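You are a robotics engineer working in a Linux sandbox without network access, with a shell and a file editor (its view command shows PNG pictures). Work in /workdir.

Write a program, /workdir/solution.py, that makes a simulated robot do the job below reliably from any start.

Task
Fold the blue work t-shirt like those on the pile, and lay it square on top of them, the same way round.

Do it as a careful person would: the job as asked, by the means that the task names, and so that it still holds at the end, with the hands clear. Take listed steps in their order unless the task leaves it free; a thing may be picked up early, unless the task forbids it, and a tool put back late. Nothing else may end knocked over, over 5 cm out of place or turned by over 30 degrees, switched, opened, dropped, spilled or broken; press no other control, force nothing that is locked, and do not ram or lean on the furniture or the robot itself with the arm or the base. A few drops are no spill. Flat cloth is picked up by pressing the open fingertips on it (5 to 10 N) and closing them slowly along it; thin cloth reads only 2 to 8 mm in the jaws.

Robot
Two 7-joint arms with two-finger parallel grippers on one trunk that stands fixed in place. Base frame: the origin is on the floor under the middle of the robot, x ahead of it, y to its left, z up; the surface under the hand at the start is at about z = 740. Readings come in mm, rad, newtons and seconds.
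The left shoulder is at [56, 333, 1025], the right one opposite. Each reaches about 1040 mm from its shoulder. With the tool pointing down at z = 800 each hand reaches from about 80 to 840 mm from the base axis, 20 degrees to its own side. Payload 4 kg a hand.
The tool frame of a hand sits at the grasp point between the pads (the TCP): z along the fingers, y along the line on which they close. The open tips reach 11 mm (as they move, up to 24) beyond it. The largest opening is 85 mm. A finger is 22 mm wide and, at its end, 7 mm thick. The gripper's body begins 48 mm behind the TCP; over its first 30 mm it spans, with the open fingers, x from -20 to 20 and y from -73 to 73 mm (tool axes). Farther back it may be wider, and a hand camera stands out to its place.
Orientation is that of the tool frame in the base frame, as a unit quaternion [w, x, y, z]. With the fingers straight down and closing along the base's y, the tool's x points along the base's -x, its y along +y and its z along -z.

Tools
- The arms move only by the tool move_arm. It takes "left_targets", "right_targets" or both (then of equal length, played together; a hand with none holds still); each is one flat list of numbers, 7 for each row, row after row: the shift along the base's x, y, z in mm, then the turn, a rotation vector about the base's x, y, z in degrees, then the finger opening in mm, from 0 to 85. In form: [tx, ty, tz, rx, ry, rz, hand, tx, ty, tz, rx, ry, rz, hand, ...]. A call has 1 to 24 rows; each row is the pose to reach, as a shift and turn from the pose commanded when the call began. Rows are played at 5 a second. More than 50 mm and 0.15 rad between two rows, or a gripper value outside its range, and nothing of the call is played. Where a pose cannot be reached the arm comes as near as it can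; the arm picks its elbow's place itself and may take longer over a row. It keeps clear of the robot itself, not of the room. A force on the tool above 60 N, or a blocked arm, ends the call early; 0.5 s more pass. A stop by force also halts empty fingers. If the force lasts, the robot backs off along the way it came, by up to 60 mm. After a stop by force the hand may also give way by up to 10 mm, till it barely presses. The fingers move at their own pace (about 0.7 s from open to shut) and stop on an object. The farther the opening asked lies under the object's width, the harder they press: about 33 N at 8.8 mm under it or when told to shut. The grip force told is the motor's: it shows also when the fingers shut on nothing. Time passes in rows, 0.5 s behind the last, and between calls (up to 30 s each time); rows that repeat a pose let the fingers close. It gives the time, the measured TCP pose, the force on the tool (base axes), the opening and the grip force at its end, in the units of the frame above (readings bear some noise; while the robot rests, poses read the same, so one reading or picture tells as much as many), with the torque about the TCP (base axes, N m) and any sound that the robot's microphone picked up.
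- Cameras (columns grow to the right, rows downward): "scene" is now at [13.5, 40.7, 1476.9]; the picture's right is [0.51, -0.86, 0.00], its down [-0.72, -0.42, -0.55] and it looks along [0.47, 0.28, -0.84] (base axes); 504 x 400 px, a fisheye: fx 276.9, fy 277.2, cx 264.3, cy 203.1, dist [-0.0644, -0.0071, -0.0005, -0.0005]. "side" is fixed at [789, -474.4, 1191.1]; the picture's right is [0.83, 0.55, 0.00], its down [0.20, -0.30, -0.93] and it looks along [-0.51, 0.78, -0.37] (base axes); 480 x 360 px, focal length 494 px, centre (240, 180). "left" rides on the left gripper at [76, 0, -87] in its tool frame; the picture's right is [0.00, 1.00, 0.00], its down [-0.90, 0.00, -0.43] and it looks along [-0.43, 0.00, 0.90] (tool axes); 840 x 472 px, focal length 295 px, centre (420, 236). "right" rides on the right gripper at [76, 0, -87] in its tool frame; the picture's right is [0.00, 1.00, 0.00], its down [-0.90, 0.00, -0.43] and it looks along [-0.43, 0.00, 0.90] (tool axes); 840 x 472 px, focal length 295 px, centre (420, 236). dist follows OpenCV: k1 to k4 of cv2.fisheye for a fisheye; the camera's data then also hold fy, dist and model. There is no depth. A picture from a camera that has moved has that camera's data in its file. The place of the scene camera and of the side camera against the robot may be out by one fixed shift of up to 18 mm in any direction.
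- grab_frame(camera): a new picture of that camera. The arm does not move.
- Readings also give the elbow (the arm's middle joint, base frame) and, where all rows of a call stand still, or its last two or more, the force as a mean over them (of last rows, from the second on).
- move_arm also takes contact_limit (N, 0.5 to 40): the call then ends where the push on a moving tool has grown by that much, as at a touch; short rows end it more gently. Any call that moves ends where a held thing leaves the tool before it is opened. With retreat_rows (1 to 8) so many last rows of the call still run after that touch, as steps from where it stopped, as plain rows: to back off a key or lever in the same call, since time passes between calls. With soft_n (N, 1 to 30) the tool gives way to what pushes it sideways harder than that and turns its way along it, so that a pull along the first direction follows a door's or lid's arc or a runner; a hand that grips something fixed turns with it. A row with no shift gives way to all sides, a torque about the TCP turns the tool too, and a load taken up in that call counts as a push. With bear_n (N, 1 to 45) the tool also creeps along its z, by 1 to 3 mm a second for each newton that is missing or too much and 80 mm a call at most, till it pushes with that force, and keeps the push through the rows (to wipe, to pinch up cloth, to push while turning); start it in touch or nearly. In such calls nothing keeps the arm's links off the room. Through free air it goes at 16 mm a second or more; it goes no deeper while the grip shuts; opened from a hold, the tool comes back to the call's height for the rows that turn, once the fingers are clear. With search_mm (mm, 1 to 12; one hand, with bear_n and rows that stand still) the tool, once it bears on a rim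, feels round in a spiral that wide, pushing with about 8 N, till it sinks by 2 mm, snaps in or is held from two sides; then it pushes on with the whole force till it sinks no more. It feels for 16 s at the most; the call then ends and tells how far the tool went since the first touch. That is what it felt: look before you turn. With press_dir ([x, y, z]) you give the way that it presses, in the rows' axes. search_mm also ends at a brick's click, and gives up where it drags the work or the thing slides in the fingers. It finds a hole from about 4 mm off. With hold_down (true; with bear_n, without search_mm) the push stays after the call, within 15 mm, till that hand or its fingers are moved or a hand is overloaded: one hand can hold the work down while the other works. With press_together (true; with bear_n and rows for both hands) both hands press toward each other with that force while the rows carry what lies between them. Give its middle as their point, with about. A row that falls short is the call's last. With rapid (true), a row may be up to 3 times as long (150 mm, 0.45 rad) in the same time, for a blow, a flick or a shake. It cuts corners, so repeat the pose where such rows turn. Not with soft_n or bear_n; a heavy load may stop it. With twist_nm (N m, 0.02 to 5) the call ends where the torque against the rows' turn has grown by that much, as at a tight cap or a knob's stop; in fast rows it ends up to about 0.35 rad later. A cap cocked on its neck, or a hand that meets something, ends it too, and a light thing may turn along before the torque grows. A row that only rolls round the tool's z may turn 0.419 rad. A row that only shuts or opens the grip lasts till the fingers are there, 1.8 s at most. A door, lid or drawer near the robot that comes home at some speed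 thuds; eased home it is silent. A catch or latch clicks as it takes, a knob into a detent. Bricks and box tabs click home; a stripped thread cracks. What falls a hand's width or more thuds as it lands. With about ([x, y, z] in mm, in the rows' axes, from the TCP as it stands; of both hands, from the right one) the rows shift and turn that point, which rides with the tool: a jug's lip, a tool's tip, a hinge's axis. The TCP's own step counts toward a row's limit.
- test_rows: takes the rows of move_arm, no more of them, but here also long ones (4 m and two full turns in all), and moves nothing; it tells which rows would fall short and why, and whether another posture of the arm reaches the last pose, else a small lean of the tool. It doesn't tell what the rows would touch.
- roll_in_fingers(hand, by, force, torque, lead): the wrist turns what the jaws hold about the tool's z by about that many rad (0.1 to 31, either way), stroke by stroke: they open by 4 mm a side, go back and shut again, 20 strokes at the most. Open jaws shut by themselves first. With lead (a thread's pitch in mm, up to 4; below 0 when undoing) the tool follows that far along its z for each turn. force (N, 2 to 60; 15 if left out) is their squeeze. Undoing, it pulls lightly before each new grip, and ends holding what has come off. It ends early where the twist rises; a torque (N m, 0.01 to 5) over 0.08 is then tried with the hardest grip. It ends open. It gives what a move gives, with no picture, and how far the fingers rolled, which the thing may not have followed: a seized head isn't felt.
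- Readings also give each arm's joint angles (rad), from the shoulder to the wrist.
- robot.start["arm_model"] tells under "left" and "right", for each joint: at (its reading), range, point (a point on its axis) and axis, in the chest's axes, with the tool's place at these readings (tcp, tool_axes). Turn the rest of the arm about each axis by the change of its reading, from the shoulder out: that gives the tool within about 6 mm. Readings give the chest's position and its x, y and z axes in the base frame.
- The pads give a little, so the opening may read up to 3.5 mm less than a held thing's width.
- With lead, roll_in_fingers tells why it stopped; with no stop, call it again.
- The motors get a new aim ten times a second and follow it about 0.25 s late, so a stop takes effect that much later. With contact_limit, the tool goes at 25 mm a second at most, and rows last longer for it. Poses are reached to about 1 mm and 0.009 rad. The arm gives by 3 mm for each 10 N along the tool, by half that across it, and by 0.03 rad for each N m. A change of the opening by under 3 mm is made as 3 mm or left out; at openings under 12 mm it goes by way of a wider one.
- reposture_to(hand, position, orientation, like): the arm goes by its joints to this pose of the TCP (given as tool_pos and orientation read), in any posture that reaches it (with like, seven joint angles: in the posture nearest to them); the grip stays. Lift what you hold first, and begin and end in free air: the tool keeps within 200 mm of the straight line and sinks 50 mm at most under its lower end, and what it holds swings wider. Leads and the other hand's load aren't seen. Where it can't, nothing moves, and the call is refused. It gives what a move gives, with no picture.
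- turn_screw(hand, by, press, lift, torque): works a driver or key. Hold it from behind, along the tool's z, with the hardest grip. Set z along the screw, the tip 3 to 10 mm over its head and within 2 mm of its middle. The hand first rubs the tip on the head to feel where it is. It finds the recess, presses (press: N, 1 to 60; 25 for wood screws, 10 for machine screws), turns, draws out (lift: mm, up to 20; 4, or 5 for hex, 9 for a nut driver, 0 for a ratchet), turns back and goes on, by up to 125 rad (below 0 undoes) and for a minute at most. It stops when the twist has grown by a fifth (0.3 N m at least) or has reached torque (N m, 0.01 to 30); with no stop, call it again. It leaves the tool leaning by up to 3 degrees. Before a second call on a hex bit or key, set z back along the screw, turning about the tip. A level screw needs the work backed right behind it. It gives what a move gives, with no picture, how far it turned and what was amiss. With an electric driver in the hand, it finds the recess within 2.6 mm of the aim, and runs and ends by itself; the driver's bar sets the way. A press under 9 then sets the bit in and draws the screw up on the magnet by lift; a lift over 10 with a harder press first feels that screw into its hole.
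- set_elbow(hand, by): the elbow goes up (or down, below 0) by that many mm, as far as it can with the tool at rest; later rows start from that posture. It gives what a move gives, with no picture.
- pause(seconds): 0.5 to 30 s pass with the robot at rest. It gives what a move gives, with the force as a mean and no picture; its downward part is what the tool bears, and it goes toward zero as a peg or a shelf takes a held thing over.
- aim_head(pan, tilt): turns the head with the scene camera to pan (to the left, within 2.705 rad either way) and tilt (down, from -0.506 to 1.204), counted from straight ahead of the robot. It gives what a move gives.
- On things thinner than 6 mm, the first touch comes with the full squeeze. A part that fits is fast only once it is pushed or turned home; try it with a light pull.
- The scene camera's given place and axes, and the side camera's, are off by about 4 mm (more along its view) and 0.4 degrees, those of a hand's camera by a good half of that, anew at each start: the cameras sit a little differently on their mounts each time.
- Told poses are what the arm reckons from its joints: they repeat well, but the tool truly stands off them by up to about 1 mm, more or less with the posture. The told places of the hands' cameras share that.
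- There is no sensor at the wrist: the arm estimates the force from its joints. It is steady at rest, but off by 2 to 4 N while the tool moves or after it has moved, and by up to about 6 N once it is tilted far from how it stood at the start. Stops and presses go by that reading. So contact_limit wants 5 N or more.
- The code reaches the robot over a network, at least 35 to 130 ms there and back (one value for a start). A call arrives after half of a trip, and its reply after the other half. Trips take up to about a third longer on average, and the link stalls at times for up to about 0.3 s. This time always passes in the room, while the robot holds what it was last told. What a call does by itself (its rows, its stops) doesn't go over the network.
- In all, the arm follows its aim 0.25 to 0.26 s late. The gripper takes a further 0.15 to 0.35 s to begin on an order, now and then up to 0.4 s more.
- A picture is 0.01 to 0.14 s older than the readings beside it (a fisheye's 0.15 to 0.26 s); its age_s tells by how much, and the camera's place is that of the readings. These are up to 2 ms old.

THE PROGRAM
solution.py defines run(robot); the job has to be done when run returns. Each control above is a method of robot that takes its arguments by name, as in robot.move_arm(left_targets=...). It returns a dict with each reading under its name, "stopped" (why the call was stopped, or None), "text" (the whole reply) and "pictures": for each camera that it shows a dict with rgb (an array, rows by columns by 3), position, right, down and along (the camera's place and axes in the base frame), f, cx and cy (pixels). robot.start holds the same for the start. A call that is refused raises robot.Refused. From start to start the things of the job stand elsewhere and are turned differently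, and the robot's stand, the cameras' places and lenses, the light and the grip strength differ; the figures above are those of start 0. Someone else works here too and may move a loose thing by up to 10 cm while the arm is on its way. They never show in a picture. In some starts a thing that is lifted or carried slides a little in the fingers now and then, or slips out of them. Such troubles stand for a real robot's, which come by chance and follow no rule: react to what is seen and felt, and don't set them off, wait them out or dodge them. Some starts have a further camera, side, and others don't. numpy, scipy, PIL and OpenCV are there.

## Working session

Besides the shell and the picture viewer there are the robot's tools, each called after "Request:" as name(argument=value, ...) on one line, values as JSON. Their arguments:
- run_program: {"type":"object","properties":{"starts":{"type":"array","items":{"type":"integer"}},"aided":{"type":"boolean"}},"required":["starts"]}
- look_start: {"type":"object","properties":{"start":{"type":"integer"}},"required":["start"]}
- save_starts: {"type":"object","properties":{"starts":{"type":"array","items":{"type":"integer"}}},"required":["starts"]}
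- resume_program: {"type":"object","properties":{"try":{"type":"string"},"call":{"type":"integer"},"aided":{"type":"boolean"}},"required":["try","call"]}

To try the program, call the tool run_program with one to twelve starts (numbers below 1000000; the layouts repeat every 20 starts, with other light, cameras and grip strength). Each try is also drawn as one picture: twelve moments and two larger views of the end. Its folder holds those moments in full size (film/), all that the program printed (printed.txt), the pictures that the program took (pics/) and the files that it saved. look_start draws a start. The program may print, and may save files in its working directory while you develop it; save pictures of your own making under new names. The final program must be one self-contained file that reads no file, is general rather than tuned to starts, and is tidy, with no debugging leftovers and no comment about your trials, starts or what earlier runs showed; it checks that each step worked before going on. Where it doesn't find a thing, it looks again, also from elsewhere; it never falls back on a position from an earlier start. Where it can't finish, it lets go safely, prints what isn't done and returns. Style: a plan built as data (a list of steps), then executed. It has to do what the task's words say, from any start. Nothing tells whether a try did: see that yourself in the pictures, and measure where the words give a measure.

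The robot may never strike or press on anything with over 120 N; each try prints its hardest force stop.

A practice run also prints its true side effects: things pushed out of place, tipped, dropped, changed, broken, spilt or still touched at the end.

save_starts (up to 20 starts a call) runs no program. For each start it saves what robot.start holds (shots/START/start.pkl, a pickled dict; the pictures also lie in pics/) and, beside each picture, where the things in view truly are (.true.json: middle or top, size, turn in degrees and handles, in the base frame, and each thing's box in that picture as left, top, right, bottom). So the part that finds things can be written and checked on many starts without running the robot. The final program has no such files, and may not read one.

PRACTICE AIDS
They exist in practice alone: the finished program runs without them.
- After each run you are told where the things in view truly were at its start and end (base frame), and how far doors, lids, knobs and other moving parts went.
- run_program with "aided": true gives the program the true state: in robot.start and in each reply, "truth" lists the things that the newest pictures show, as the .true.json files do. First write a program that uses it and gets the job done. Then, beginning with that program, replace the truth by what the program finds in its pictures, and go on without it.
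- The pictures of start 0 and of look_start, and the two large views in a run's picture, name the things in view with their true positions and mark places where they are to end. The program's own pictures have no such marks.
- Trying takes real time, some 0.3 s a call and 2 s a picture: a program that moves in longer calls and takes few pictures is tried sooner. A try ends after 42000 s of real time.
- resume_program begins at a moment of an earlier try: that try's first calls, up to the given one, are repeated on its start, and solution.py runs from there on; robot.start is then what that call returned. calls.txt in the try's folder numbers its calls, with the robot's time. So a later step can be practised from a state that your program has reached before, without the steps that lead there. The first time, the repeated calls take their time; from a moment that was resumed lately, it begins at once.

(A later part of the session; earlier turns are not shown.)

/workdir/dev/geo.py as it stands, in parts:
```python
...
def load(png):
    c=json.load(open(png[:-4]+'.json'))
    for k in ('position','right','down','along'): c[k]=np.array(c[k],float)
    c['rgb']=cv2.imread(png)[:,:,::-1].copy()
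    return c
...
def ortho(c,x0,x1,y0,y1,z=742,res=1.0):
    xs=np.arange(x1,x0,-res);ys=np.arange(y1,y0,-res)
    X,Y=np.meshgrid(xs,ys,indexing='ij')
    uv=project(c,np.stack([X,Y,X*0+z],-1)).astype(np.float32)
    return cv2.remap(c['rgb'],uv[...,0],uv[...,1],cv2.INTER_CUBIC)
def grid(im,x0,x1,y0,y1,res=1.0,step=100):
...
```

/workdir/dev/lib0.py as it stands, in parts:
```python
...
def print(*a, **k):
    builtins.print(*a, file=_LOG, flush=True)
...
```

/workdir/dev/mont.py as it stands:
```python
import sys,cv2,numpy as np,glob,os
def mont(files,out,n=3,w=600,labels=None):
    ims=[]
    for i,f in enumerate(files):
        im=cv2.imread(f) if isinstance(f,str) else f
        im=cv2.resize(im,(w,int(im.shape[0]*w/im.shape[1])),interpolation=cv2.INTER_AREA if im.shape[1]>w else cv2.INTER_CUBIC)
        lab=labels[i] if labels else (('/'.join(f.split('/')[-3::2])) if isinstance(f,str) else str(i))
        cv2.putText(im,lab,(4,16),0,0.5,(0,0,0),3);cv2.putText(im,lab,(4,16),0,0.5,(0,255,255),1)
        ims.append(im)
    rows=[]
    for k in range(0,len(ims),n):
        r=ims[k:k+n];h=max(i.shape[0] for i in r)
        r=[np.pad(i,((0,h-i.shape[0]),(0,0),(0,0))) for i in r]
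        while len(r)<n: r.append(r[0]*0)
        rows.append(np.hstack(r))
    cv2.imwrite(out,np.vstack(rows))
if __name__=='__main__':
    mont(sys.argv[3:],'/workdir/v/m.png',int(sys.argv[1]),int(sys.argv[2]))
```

Request:
run_program(starts=[0,8,11,13,17,12], aided=true)

```text
start 0: the program ran to its end; ended at 42 s after 17 calls; force stops 1, the hardest at 97 N; side effects: none; picture: runs/005_start0/film.png
truly, at the start (base frame, mm): blue work t-shirt middle [571.0, 43.0, 777.0], its own corners (two of the hem, then the upper outer ends) [[466.0, 22.0, 742.0], [571.0, 77.0, 742.0], [502.0, 172.0, 741.0], [513.0, -3.0, 741.0]], the middle of its top edge [696.0, 124.0, 742.0], 14% lying open; folded blue t-shirt middle [481.0, -352.0, 769.0], turned -89.0 degrees; folded blue t-shirt middle [498.0, -347.0, 749.0], turned -91.0 degrees; red towel middle [482.0, 597.0, 767.0], its own corners [[453.0, 618.0, 745.0], [409.0, 495.0, 745.0], [559.0, 553.0, 768.0], [577.0, 715.0, 741.0]], 25% lying open; brush pot middle [636.0, 495.0, 765.0], turned -90.0 degrees; steel tray middle [447.0, 587.0, 752.0], turned -90.0 degrees
truly, at the end (base frame, mm): blue work t-shirt middle [747.0, -13.0, 748.0], its own corners (two of the hem, then the upper outer ends) [[484.0, -197.0, 756.0], [421.0, 159.0, 742.0], [784.0, 312.0, 766.0], [817.0, -318.0, 741.0]], the middle of its top edge [733.0, 44.0, 742.0], 61% lying open; pot brush middle [734.0, 505.0, 802.0], turned -90.0 degrees; brush pot middle [636.0, 495.0, 765.0], turned -90.0 degrees; pot strainer middle [620.0, 591.0, 760.0], turned -90.0 degrees; ring gear middle [587.0, -586.0, 775.0], turned -90.0 degrees; folded blue t-shirt middle [481.0, -352.0, 769.0], turned -89.0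 degrees; red towel middle [482.0, 597.0, 767.0], its own corners [[453.0, 618.0, 745.0], [409.0, 495.0, 745.0], [559.0, 553.0, 768.0], [577.0, 715.0, 741.0]], 25% lying open; brush block middle [734.0, 505.0, 753.0], turned -90.0 degrees; dust lid middle [708.0, 587.0, 750.0], turned -90.0 degrees; pot funnel middle [620.0, 673.0, 762.0], turned -90.0 degrees; folded blue t-shirt middle [498.0, -347.0, 749.0], turned -91.0 degrees; planet gear middle [452.0, -556.0, 762.0], turned -90.0 degrees; steel tray middle [447.0, 587.0, 752.0], turned -90.0 degrees; brush pot leaflet middle [896.0, 523.0, 873.0], turned -88.0 degrees; planet gear middle [452.0, -623.0, 762.0], turned -79.0 degrees; planet gear middle [452.0, -690.0, 762.0], turned -68.0 degrees

start 8: the program ran to its end; ended at 46 s after 17 calls; force stops 1, the hardest at 108 N; side effects: none; picture: runs/005_start8/film.png
truly, at the start (base frame, mm): blue work t-shirt middle [603.0, 128.0, 777.0], its own corners (two of the hem, then the upper outer ends) [[511.0, 75.0, 742.0], [593.0, 160.0, 742.0], [498.0, 229.0, 741.0], [563.0, 66.0, 741.0]], the middle of its top edge [697.0, 243.0, 742.0], 14% lying open; folded blue t-shirt middle [481.0, -352.0, 769.0], turned -89.0 degrees; folded blue t-shirt middle [498.0, -347.0, 749.0], turned -91.0 degrees; brush pot middle [636.0, 495.0, 765.0], turned -90.0 degrees; pot brush middle [734.0, 505.0, 802.0], turned -90.0 degrees
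truly, at the end (base frame, mm): blue work t-shirt middle [733.0, -6.0, 748.0], its own corners (two of the hem, then the upper outer ends) [[477.0, -202.0, 751.0], [461.0, 167.0, 742.0], [839.0, 289.0, 763.0], [797.0, -314.0, 746.0]], the middle of its top edge [698.0, 43.0, 742.0], 60% lying open; pot brush middle [734.0, 505.0, 802.0], turned -90.0 degrees; brush pot middle [636.0, 495.0, 765.0], turned -90.0 degrees; pot strainer middle [620.0, 591.0, 760.0], turned -90.0 degrees; ring gear middle [587.0, -586.0, 775.0], turned -90.0 degrees; folded blue t-shirt middle [481.0, -352.0, 769.0], turned -89.0 degrees; red towel middle [482.0, 597.0, 767.0], its own corners [[453.0, 618.0, 745.0], [409.0, 495.0, 745.0], [559.0, 553.0, 768.0], [577.0, 715.0, 741.0]], 25% lying open; brush block middle [734.0, 505.0, 753.0], turned -90.0 degrees; pot funnel middle [620.0, 673.0, 762.0], turned -90.0 degrees; dust lid middle [708.0, 587.0, 750.0], turned -90.0 degrees; folded blue t-shirt middle [498.0, -347.0, 749.0], turned -91.0 degrees; planet gear middle [452.0, -556.0, 762.0], turned -90.0 degrees; steel tray middle [447.0, 587.0, 752.0], turned -90.0 degrees; brush pot leaflet middle [897.0, 523.0, 873.0], turned -88.0 degrees; planet gear middle [452.0, -623.0, 762.0], turned -79.0 degrees; planet gear middle [452.0, -690.0, 762.0], turned -68.0 degrees

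start 11: the program ran to its end; ended at 42 s after 17 calls; force stops 1, the hardest at 98 N; side effects: none; picture: runs/005_start11/film.png
truly, at the start (base frame, mm): blue work t-shirt middle [570.0, 46.0, 777.0], its own corners (two of the hem, then the upper outer ends) [[464.0, 48.0, 742.0], [578.0, 79.0, 742.0], [531.0, 187.0, 741.0], [503.0, 13.0, 741.0]], the middle of its top edge [709.0, 98.0, 742.0], 14% lying open; folded blue t-shirt middle [481.0, -352.0, 769.0], turned -89.0 degrees; folded blue t-shirt middle [498.0, -347.0, 749.0], turned -91.0 degrees; brush pot middle [636.0, 495.0, 765.0], turned -90.0 degrees; pot brush middle [734.0, 505.0, 802.0], turned -90.0 degrees; red towel middle [482.0, 597.0, 767.0], its own corners [[453.0, 618.0, 745.0], [409.0, 495.0, 745.0], [559.0, 553.0, 768.0], [577.0, 715.0, 741.0]], 25% lying open; steel tray middle [447.0, 587.0, 752.0], turned -90.0 degrees; pot strainer middle [620.0, 591.0, 760.0], turned -90.0 degrees; brush block middle [734.0, 505.0, 753.0], turned -90.0 degrees
truly, at the end (base frame, mm): blue work t-shirt middle [744.0, -12.0, 750.0], its own corners (two of the hem, then the upper outer ends) [[478.0, -203.0, 759.0], [520.0, 157.0, 742.0], [801.0, 340.0, 758.0], [809.0, -313.0, 741.0]], the middle of its top edge [755.0, 50.0, 742.0], 53% lying open; pot brush middle [734.0, 505.0, 802.0], turned -90.0 degrees; brush pot middle [636.0, 495.0, 765.0], turned -90.0 degrees; pot strainer middle [620.0, 591.0, 760.0], turned -90.0 degrees; ring gear middle [587.0, -586.0, 775.0], turned -90.0 degrees; red towel middle [482.0, 597.0, 767.0], its own corners [[453.0, 618.0, 745.0], [409.0, 495.0, 745.0], [559.0, 553.0, 768.0], [577.0, 715.0, 741.0]], 25% lying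 open; folded blue t-shirt middle [481.0, -352.0, 769.0], turned -89.0 degrees; brush block middle [734.0, 505.0, 753.0], turned -90.0 degrees; pot funnel middle [620.0, 673.0, 762.0], turned -90.0 degrees; dust lid middle [708.0, 587.0, 750.0], turned -90.0 degrees; folded blue t-shirt middle [498.0, -347.0, 749.0], turned -91.0 degrees; planet gear middle [452.0, -556.0, 762.0], turned -90.0 degrees; steel tray middle [447.0, 587.0, 752.0], turned -90.0 degrees; brush pot leaflet middle [898.0, 523.0, 873.0], turned -88.0 degrees; planet gear middle [452.0, -623.0, 762.0], turned -79.0 degrees; planet gear middle [452.0, -690.0, 762.0], turned -68.0 degrees

start 13: the program ran to its end; ended at 46 s after 17 calls; force stops 1, the hardest at 106 N; side effects: none; picture: runs/005_start13/film.png
truly, at the start (base frame, mm): blue work t-shirt middle [595.0, 124.0, 777.0], its own corners (two of the hem, then the upper outer ends) [[521.0, 47.0, 742.0], [576.0, 152.0, 742.0], [465.0, 190.0, 741.0], [574.0, 53.0, 741.0]], the middle of its top edge [651.0, 261.0, 742.0], 14% lying open; brush pot middle [636.0, 495.0, 765.0], turned -90.0 degrees; folded blue t-shirt middle [481.0, -352.0, 769.0], turned -89.0 degrees; folded blue t-shirt middle [498.0, -347.0, 749.0], turned -91.0 degrees; pot brush middle [734.0, 505.0, 802.0], turned -90.0 degrees; red towel middle [482.0, 597.0, 767.0], its own corners [[453.0, 618.0, 745.0], [409.0, 495.0, 745.0], [559.0, 553.0, 768.0], [577.0, 715.0, 741.0]], 25% lying open
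truly, at the end (base frame, mm): blue work t-shirt middle [745.0, -4.0, 752.0], its own corners (two of the hem, then the upper outer ends) [[493.0, -203.0, 751.0], [522.0, 152.0, 742.0], [805.0, 323.0, 806.0], [804.0, -305.0, 741.0]], the middle of its top edge [721.0, 54.0, 742.0], 52% lying open; pot brush middle [734.0, 505.0, 802.0], turned -90.0 degrees; brush pot middle [636.0, 495.0, 765.0], turned -90.0 degrees; pot strainer middle [620.0, 591.0, 760.0], turned -90.0 degrees; ring gear middle [587.0, -586.0, 775.0], turned -90.0 degrees; red towel middle [482.0, 597.0, 767.0], its own corners [[453.0, 618.0, 745.0], [409.0, 495.0, 745.0], [559.0, 553.0, 768.0], [577.0, 715.0, 741.0]], 25% lying open; folded blue t-shirt middle [481.0, -352.0, 769.0], turned -89.0 degrees; brush block middle [734.0, 505.0, 753.0], turned -90.0 degrees; pot funnel middle [620.0, 673.0, 762.0], turned -90.0 degrees; dust lid middle [708.0, 587.0, 750.0], turned -90.0 degrees; folded blue t-shirt middle [498.0, -347.0, 749.0], turned -91.0 degrees; planet gear middle [452.0, -556.0, 762.0], turned -90.0 degrees; steel tray middle [447.0, 587.0, 752.0], turned -90.0 degrees; brush pot leaflet middle [897.0, 523.0, 873.0], turned -88.0 degrees; planet gear middle [452.0, -623.0, 762.0], turned -79.0 degrees; planet gear middle [452.0, -690.0, 762.0], turned -68.0 degrees

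start 17: the program ran to its end; ended at 41 s after 17 calls; force stops 1, the hardest at 86 N; side effects: none; picture: runs/005_start17/film.png
truly, at the start (base frame, mm): blue work t-shirt middle [537.0, 92.0, 777.0], its own corners (two of the hem, then the upper outer ends) [[431.0, 79.0, 742.0], [541.0, 125.0, 742.0], [480.0, 226.0, 741.0], [475.0, 50.0, 741.0]], the middle of its top edge [668.0, 161.0, 742.0], 14% lying open; folded blue t-shirt middle [481.0, -352.0, 769.0], turned -89.0 degrees; folded blue t-shirt middle [498.0, -347.0, 749.0], turned -91.0 degrees; brush pot middle [636.0, 495.0, 765.0], turned -90.0 degrees; pot brush middle [734.0, 505.0, 802.0], turned -90.0 degrees; red towel middle [482.0, 597.0, 767.0], its own corners [[453.0, 618.0, 745.0], [409.0, 495.0, 745.0], [559.0, 553.0, 768.0], [577.0, 715.0, 741.0]], 25% lying open; steel tray middle [447.0, 587.0, 752.0], turned -90.0 degrees
truly, at the end (base frame, mm): blue work t-shirt middle [750.0, 2.0, 751.0], its own corners (two of the hem, then the upper outer ends) [[488.0, -211.0, 787.0], [538.0, 157.0, 742.0], [802.0, 358.0, 758.0], [825.0, -293.0, 749.0]], the middle of its top edge [754.0, 64.0, 742.0], 53% lying open; pot brush middle [734.0, 505.0, 802.0], turned -90.0 degrees; brush pot middle [636.0, 495.0, 765.0], turned -90.0 degrees; pot strainer middle [620.0, 591.0, 760.0], turned -90.0 degrees; ring gear middle [587.0, -586.0, 775.0], turned -90.0 degrees; folded blue t-shirt middle [481.0, -352.0, 769.0], turned -89.0 degrees; red towel middle [482.0, 597.0, 767.0], its own corners [[453.0, 618.0, 745.0], [409.0, 495.0, 745.0], [559.0, 553.0, 768.0], [577.0, 715.0, 741.0]], 25% lying open; brush block middle [734.0, 505.0, 753.0], turned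 -90.0 degrees; pot funnel middle [620.0, 673.0, 762.0], turned -90.0 degrees; dust lid middle [708.0, 587.0, 750.0], turned -90.0 degrees; folded blue t-shirt middle [498.0, -347.0, 749.0], turned -91.0 degrees; planet gear middle [452.0, -556.0, 762.0], turned -90.0 degrees; steel tray middle [447.0, 587.0, 752.0], turned -90.0 degrees; brush pot leaflet middle [898.0, 523.0, 873.0], turned -88.0 degrees; planet gear middle [452.0, -623.0, 762.0], turned -79.0 degrees; planet gear middle [452.0, -690.0, 762.0], turned -68.0 degrees

start 12: the program ran to its end; ended at 42 s after 17 calls; force stops 1, the hardest at 103 N; side effects: none; picture: runs/005_start12/film.png
truly, at the start (base frame, mm): blue work t-shirt middle [497.0, 15.0, 777.0], its own corners (two of the hem, then the upper outer ends) [[391.0, 18.0, 742.0], [505.0, 48.0, 742.0], [459.0, 156.0, 741.0], [430.0, -17.0, 741.0]], the middle of its top edge [637.0, 66.0, 742.0], 14% lying open; red towel middle [482.0, 497.0, 767.0], its own corners [[453.0, 518.0, 745.0], [409.0, 395.0, 745.0], [559.0, 453.0, 768.0], [577.0, 615.0, 741.0]], 25% lying open; brush pot middle [636.0, 395.0, 765.0], turned -90.0 degrees; steel tray middle [447.0, 487.0, 752.0], turned -90.0 degrees
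truly, at the end (base frame, mm): blue work t-shirt middle [747.0, -112.0, 751.0], its own corners (two of the hem, then the upper outer ends) [[488.0, -302.0, 749.0], [560.0, 41.0, 742.0], [796.0, 241.0, 762.0], [815.0, -415.0, 741.0]], the middle of its top edge [744.0, -55.0, 742.0], 51% lying open; pot brush middle [734.0, 405.0, 802.0], turned -90.0 degrees; pot strainer middle [620.0, 491.0, 760.0], turned -90.0 degrees; pot funnel middle [620.0, 573.0, 762.0], turned -90.0 degrees; folded blue t-shirt middle [481.0, -452.0, 769.0], turned -89.0 degrees; red towel middle [482.0, 497.0, 767.0], its own corners [[453.0, 518.0, 745.0], [409.0, 395.0, 745.0], [559.0, 453.0, 768.0], [577.0, 615.0, 741.0]], 25% lying open; brush pot middle [636.0, 395.0, 765.0], turned -90.0 degrees; folded blue t-shirt middle [498.0, -447.0, 749.0], turned -91.0 degrees; dust lid middle [708.0, 487.0, 750.0], turned -90.0 degrees; brush block middle [734.0, 405.0, 753.0], turned -90.0 degrees; steel tray middle [447.0, 487.0, 752.0], turned -90.0 degrees; ring gear middle [587.0, -686.0, 775.0], turned -90.0 degrees; brush pot leaflet middle [897.0, 423.0, 873.0], turned -88.0 degrees; planet gear middle [452.0, -656.0, 762.0], turned -90.0 degrees
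```

```bash
cd /workdir; ls runs/005_start0 runs/005_start0/pics; cat runs/005_start0/log.txt
```

```text
runs/005_start0:
calls.txt
film
film.png
log.txt
pics
printed.txt
solution.py

runs/005_start0/pics:
000_left.json
000_left.png
000_right.json
000_right.png
000_scene.json
000_scene.png
000_side.json
000_side.png
010_scene.json
010_scene.png
011_side.json
011_side.png
019_scene.json
019_scene.png
020_side.json
020_side.png
021_left.json
021_left.png
022_right.json
022_right.png
[post] real 5 t 9.6  | l [437.4, 322.9, 1096.3] F [-1.2, -1.0, -0.6] w 85.3 g 0.0 | r [438.1, -139.9, 1084.0] F [-0.2, 1.5, 0.0] w 85.3 g 0.0
     [-0.154, 0.164, -0.208, 1.52, 0.038, 1.461, -0.054]
[post] real 10 t 18.8  | l [437.4, 323.1, 1096.2] F [-0.3, -0.8, 0.1] w 85.3 g 0.1 | r [437.8, -140.1, 1084.1] F [-0.5, 0.5, 1.0] w 85.3 g 0.1
     [0.393, 0.269, -0.099, 1.421, 0.031, 1.452, -0.489]
[go] real 19 t 21.3  | l [514.9, 164.4, 766.2] F [-1.4, 0.7, 1.9] w 40.0 g 0.0 | r [458.9, -37.2, 766.5] F [-0.5, -0.3, 0.7] w 40.0 g 0.1
[go] real 84 t 24.1  | l [515.7, 164.0, 767.1] F [-0.3, 0.0, 6.3] w 4.3 g 33.0 | r [458.9, -37.3, 766.1] F [-1.9, -0.1, 6.3] w 3.2 g 33.1
[go] real 176 t 28.4  | l [480.1, 421.6, 1476.1] F [-0.4, 0.4, -2.3] w 4.3 g 33.1 | r [480.1, -181.0, 1475.5] F [-0.9, 1.9, 1.2] w 3.2 g 33.1
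   truth {'centre': [507.0, 86.0, 1324.0], 'corners': [[482.0, 421.0, 1446.0], [489.0, -220.0, 1391.0], [505.0, -228.0, 1392.0], [526.0, 430.0, 1471.0]], 'top_z': 1494.0, 'own_corners': [[500.0, -175.0, 1065.0], [504.0, 244.0, 988.0], [491.0, 422.0, 1454.0], [507.0, -204.0, 1378.0]], 'lies_open': 0.09, 'neck': [524.0, 150.0, 1298.0]}
[go] real 286 t 34.6  | l [786.4, 324.2, 828.2] F [-0.8, -0.9, -1.6] w 4.3 g 32.9 | r [786.2, -278.1, 827.4] F [-0.8, 1.3, 0.4] w 3.2 g 33.1
[go] real 305 t 35.6 stopped in row 3 (left hand): the force on the tool passed its limit at 97  | l [814.3, 320.1, 819.6] F [-3.1, -0.1, 0.1] w 4.3 g 32.5 | r [820.9, -285.2, 815.5] F [-2.3, 1.7, -0.2] w 3.2 g 32.6
[go] real 340 t 37.7  | l [816.0, 318.5, 818.1] F [-0.9, 0.6, -2.0] w 40.5 g 0.2 | r [819.8, -285.2, 813.7] F [-1.5, 0.8, 0.9] w 40.5 g 0.1
[go] real 359 t 40.2  | l [600.7, 498.3, 1098.0] F [0.8, 0.3, 0.2] w 40.5 g 0.0 | r [598.7, -450.1, 1098.1] F [-1.0, 1.1, 2.3] w 40.5 g 0.0
   truth {'centre': [747.0, -13.0, 748.0], 'corners': [[421.0, 159.0, 742.0], [478.0, -203.0, 765.0], [887.0, -316.0, 748.0], [853.0, 309.0, 749.0]], 'top_z': 790.0, 'own_corners': [[484.0, -197.0, 756.0], [421.0, 159.0, 742.0], [784.0, 312.0, 766.0], [817.0, -318.0, 741.0]], 'lies_open': 0.61, 'neck': [733.0, 44.0, 742.0]}
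```

```bash
cd /workdir; python3 dev/mont.py 4 500 runs/005_start{0,8,11,17}/pics/010_scene.png runs/005_start{0,8,11,17}/pics/019_scene.png runs/005_start{0,8}/pics/02{1_left,2_right}.png
```

```text
(no output)
```

View /workdir/v/m.png

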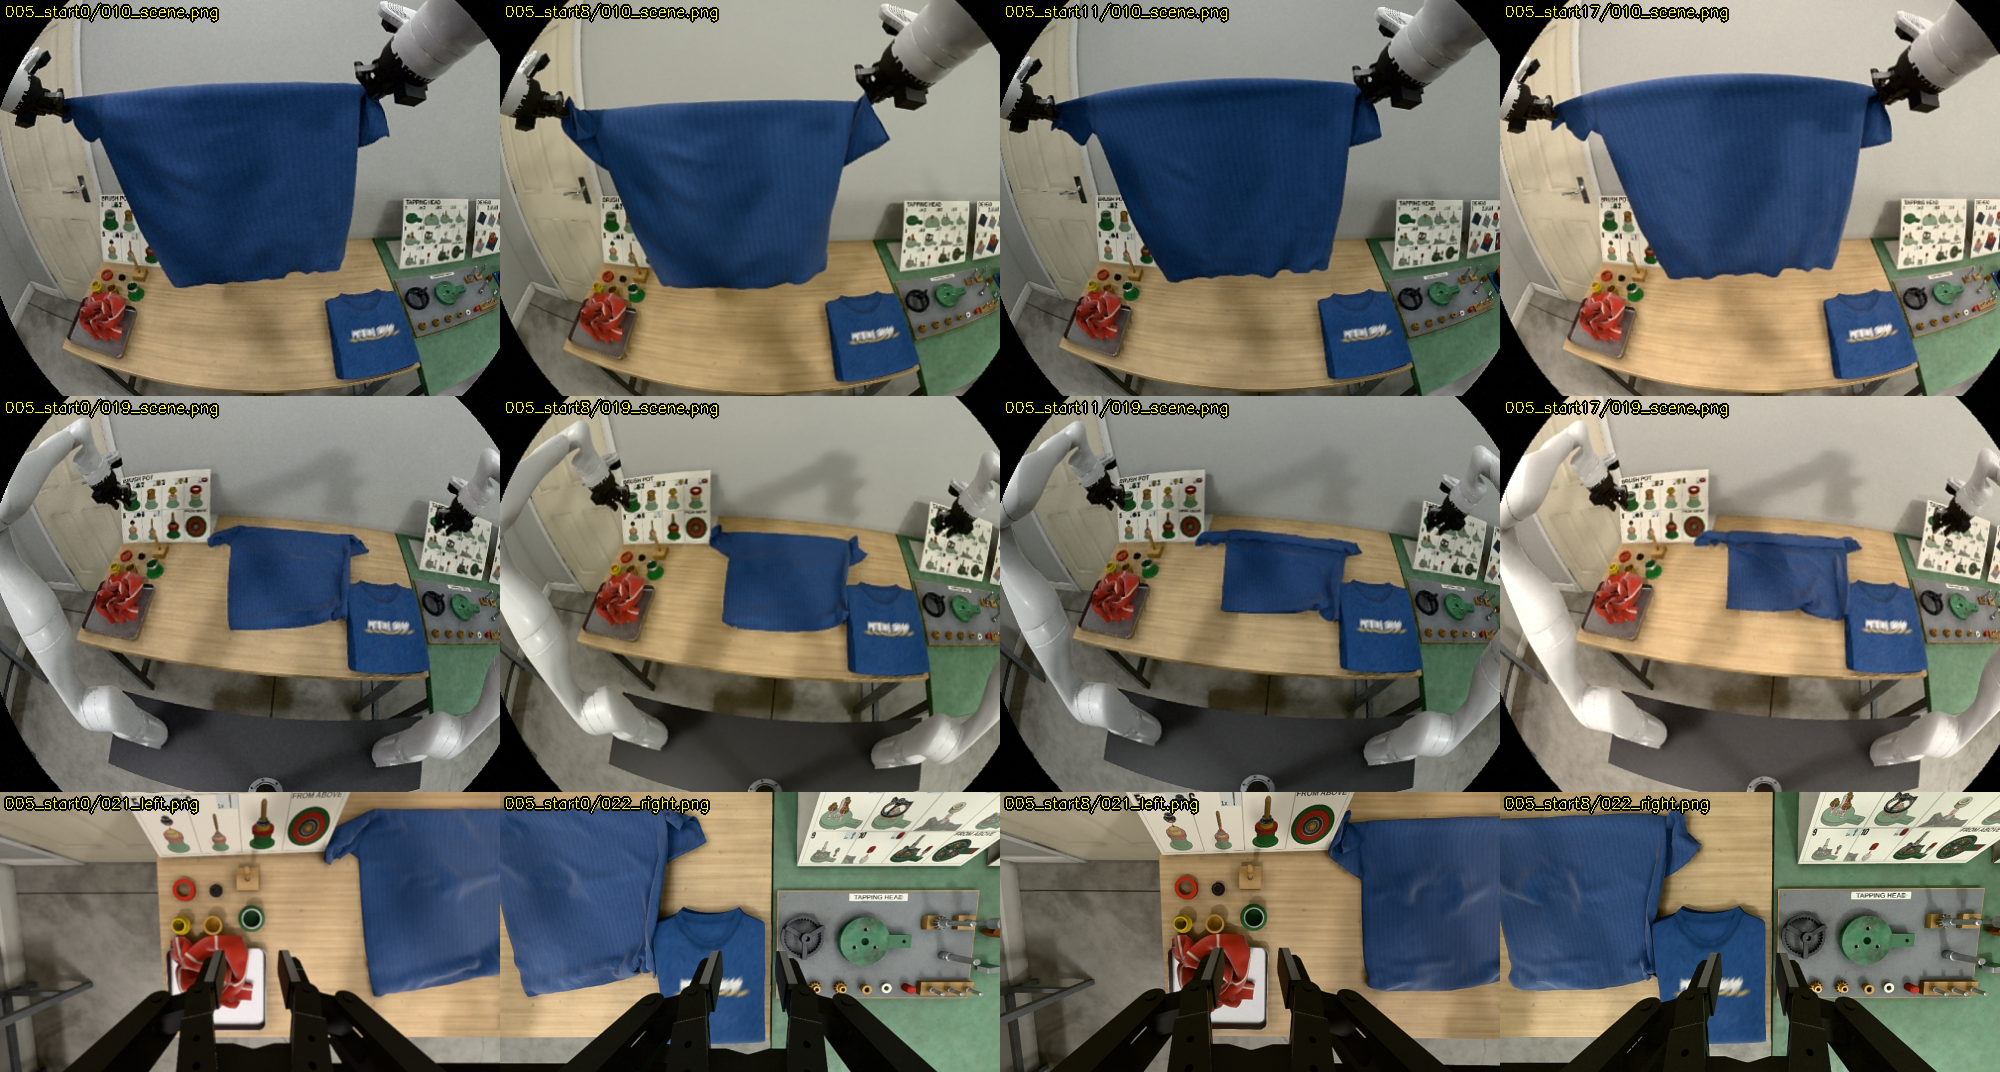

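```bash
cd /workdir/dev; python3 -c "
from geo import *
b=(350,1000,-400,400)
o=[]
for f in ('005_start0/pics/021_left','005_start0/pics/022_right','005_start17/pics/021_left','005_start17/pics/022_right'):
    c=load('../runs/'+f+'.png');o.append(grid(ortho(c,*b),*b))
cv2.imwrite('../v/m.png',np.vstack([np.hstack(o[:2]),np.hstack(o[2:])]))
"; cd ..; python3 dev/mont.py 3 600 runs/005_start{0,8,11,13,17,12}/pics/011_side.png; cp v/m.png v/m2.png; cd dev;  python3 -c "
from geo import *
b=(350,1000,-400,400)
o=[]
for f in ('005_start0/pics/021_left','005_start0/pics/022_right','005_start17/pics/021_left','005_start17/pics/022_right'):
    c=load('../runs/'+f+'.png');o.append(grid(ortho(c,*b),*b))
cv2.imwrite('../v/m.png',np.vstack([np.hstack(o[:2]),np.hstack(o[2:])]))
"
```

```text
(no output)
```

View /workdir/v/m.png

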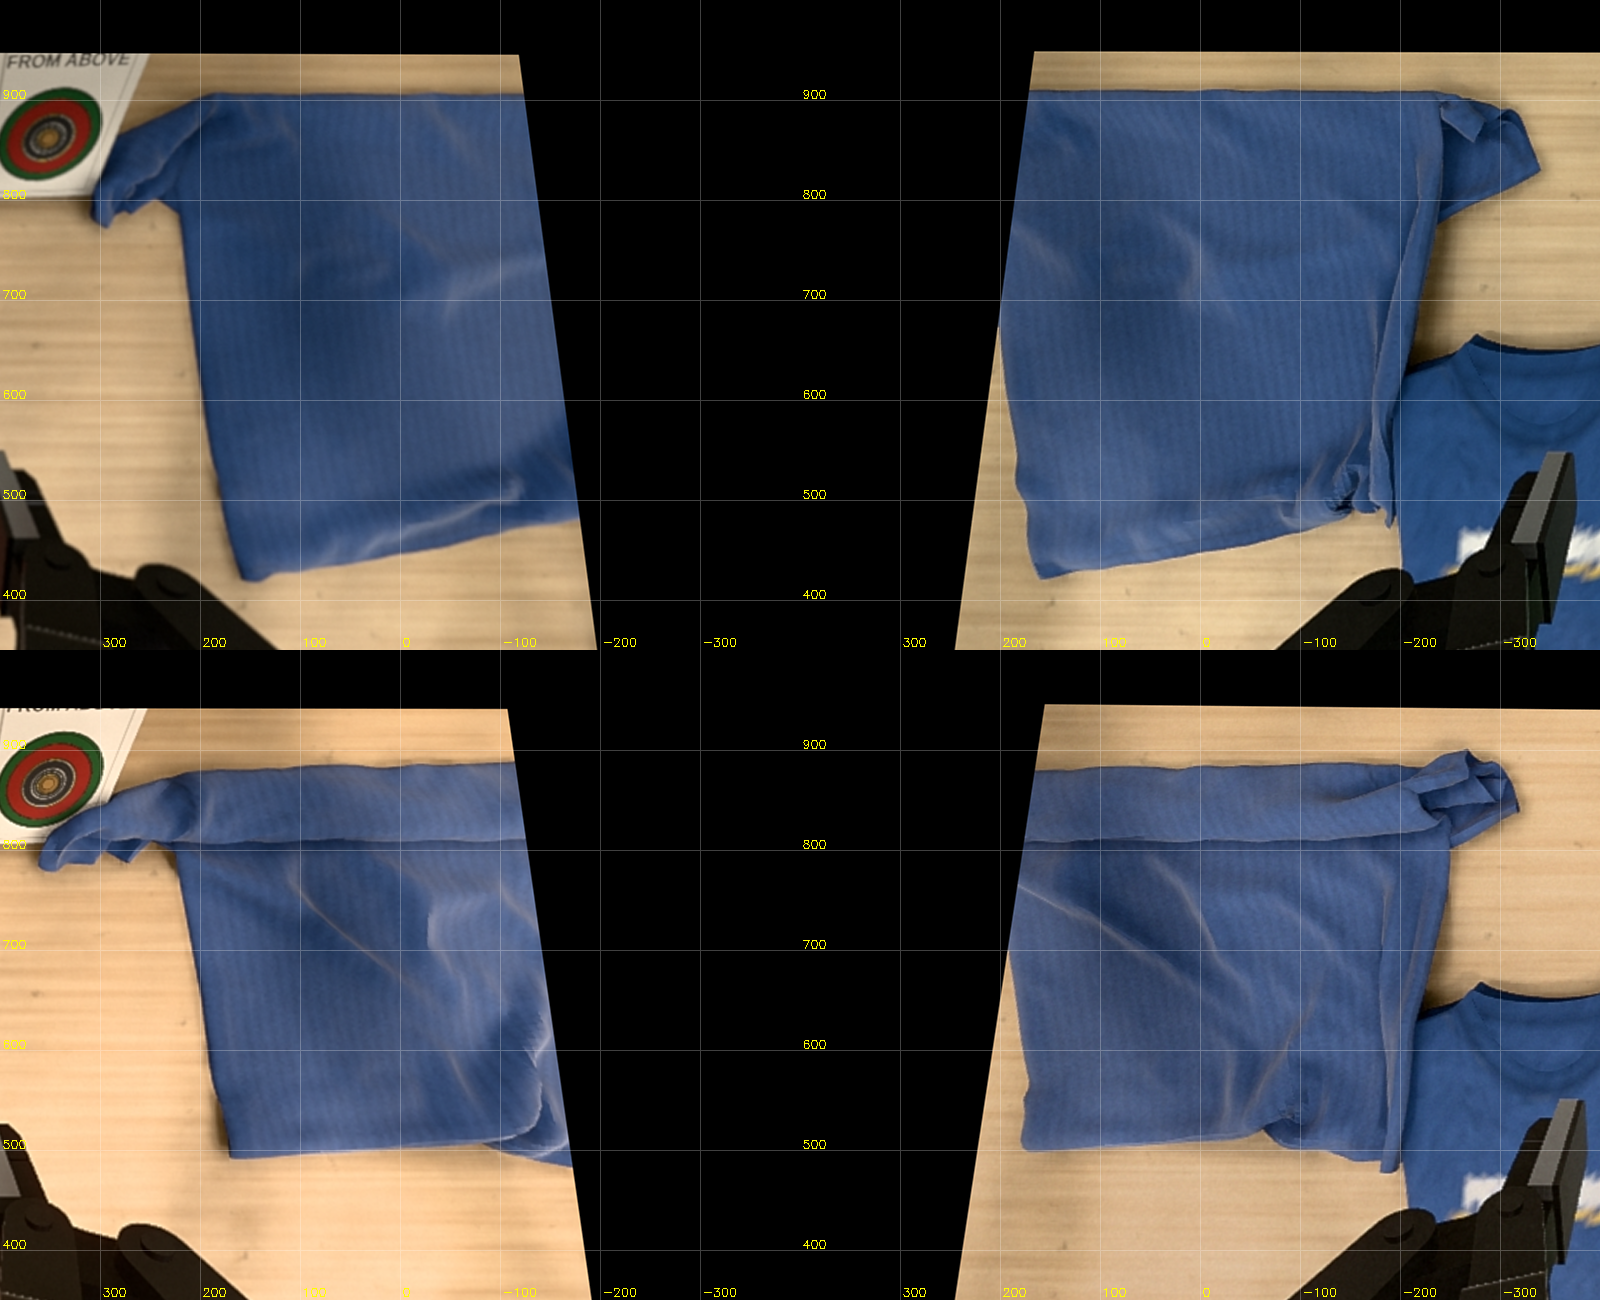

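View /workdir/v/m2.png

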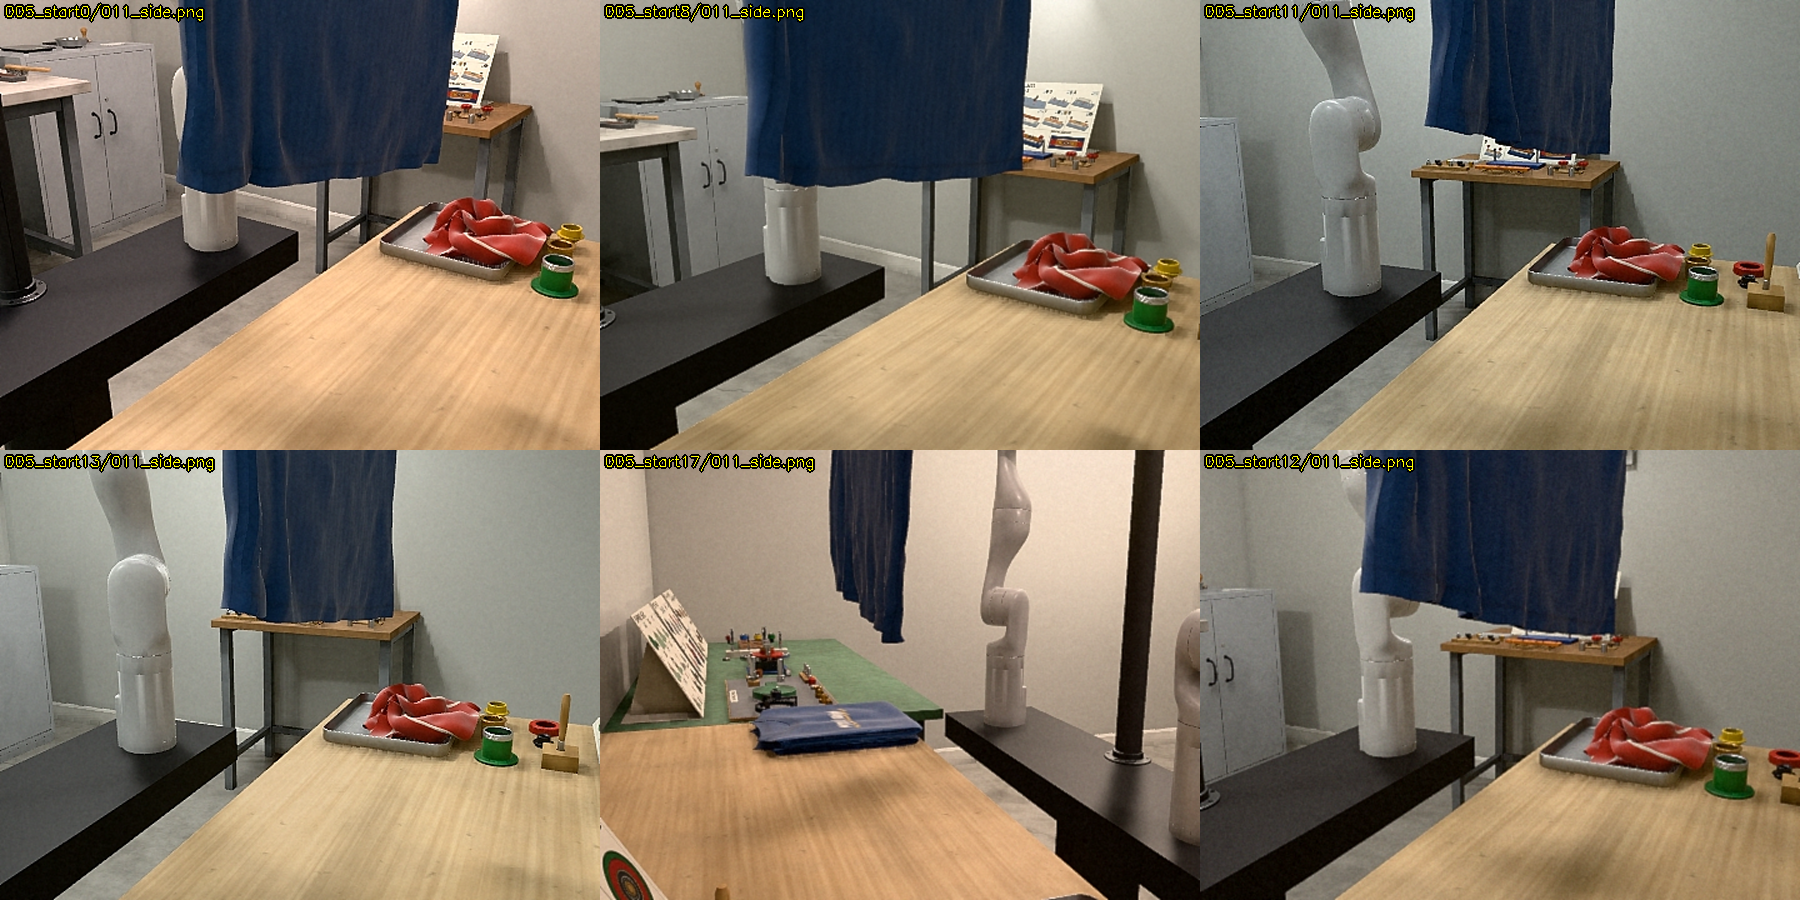

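```bash
cd /workdir/dev; ls ../runs/004_start3/pics; python3 -c "
from geo import *
o=[]
for f,dy in (('runs/005_start0/pics/022_right',0),('shots/0/pics/000_right',0),('shots/17/pics/000_right',0),('runs/004_start3/pics/016_right',-96)):
  try: c=load('../'+f+'.png')
  except Exception as e: print(e); continue
  print(c['position'])
  b=(270,720,-540+dy,-140+dy)
  o.append(np.vstack([grid(ortho(c,*b,z=z),*b,step=50) for z in (765,779)]))
cv2.imwrite('../v/m.png',np.hstack(o))
"
```

```text
000_left.json
000_left.png
000_right.json
000_right.png
000_scene.json
000_scene.png
000_side.json
000_side.png
006_scene.json
006_scene.png
013_right.json
013_right.png
014_scene.json
014_scene.png
016_right.json
016_right.png
[ 640.8 -449.8 1205.4]
[ 363.4 -139.7 1170.3]
[ 358.1 -152.6 1145.4]
[ 300.8 -349.2 1131.6]
```

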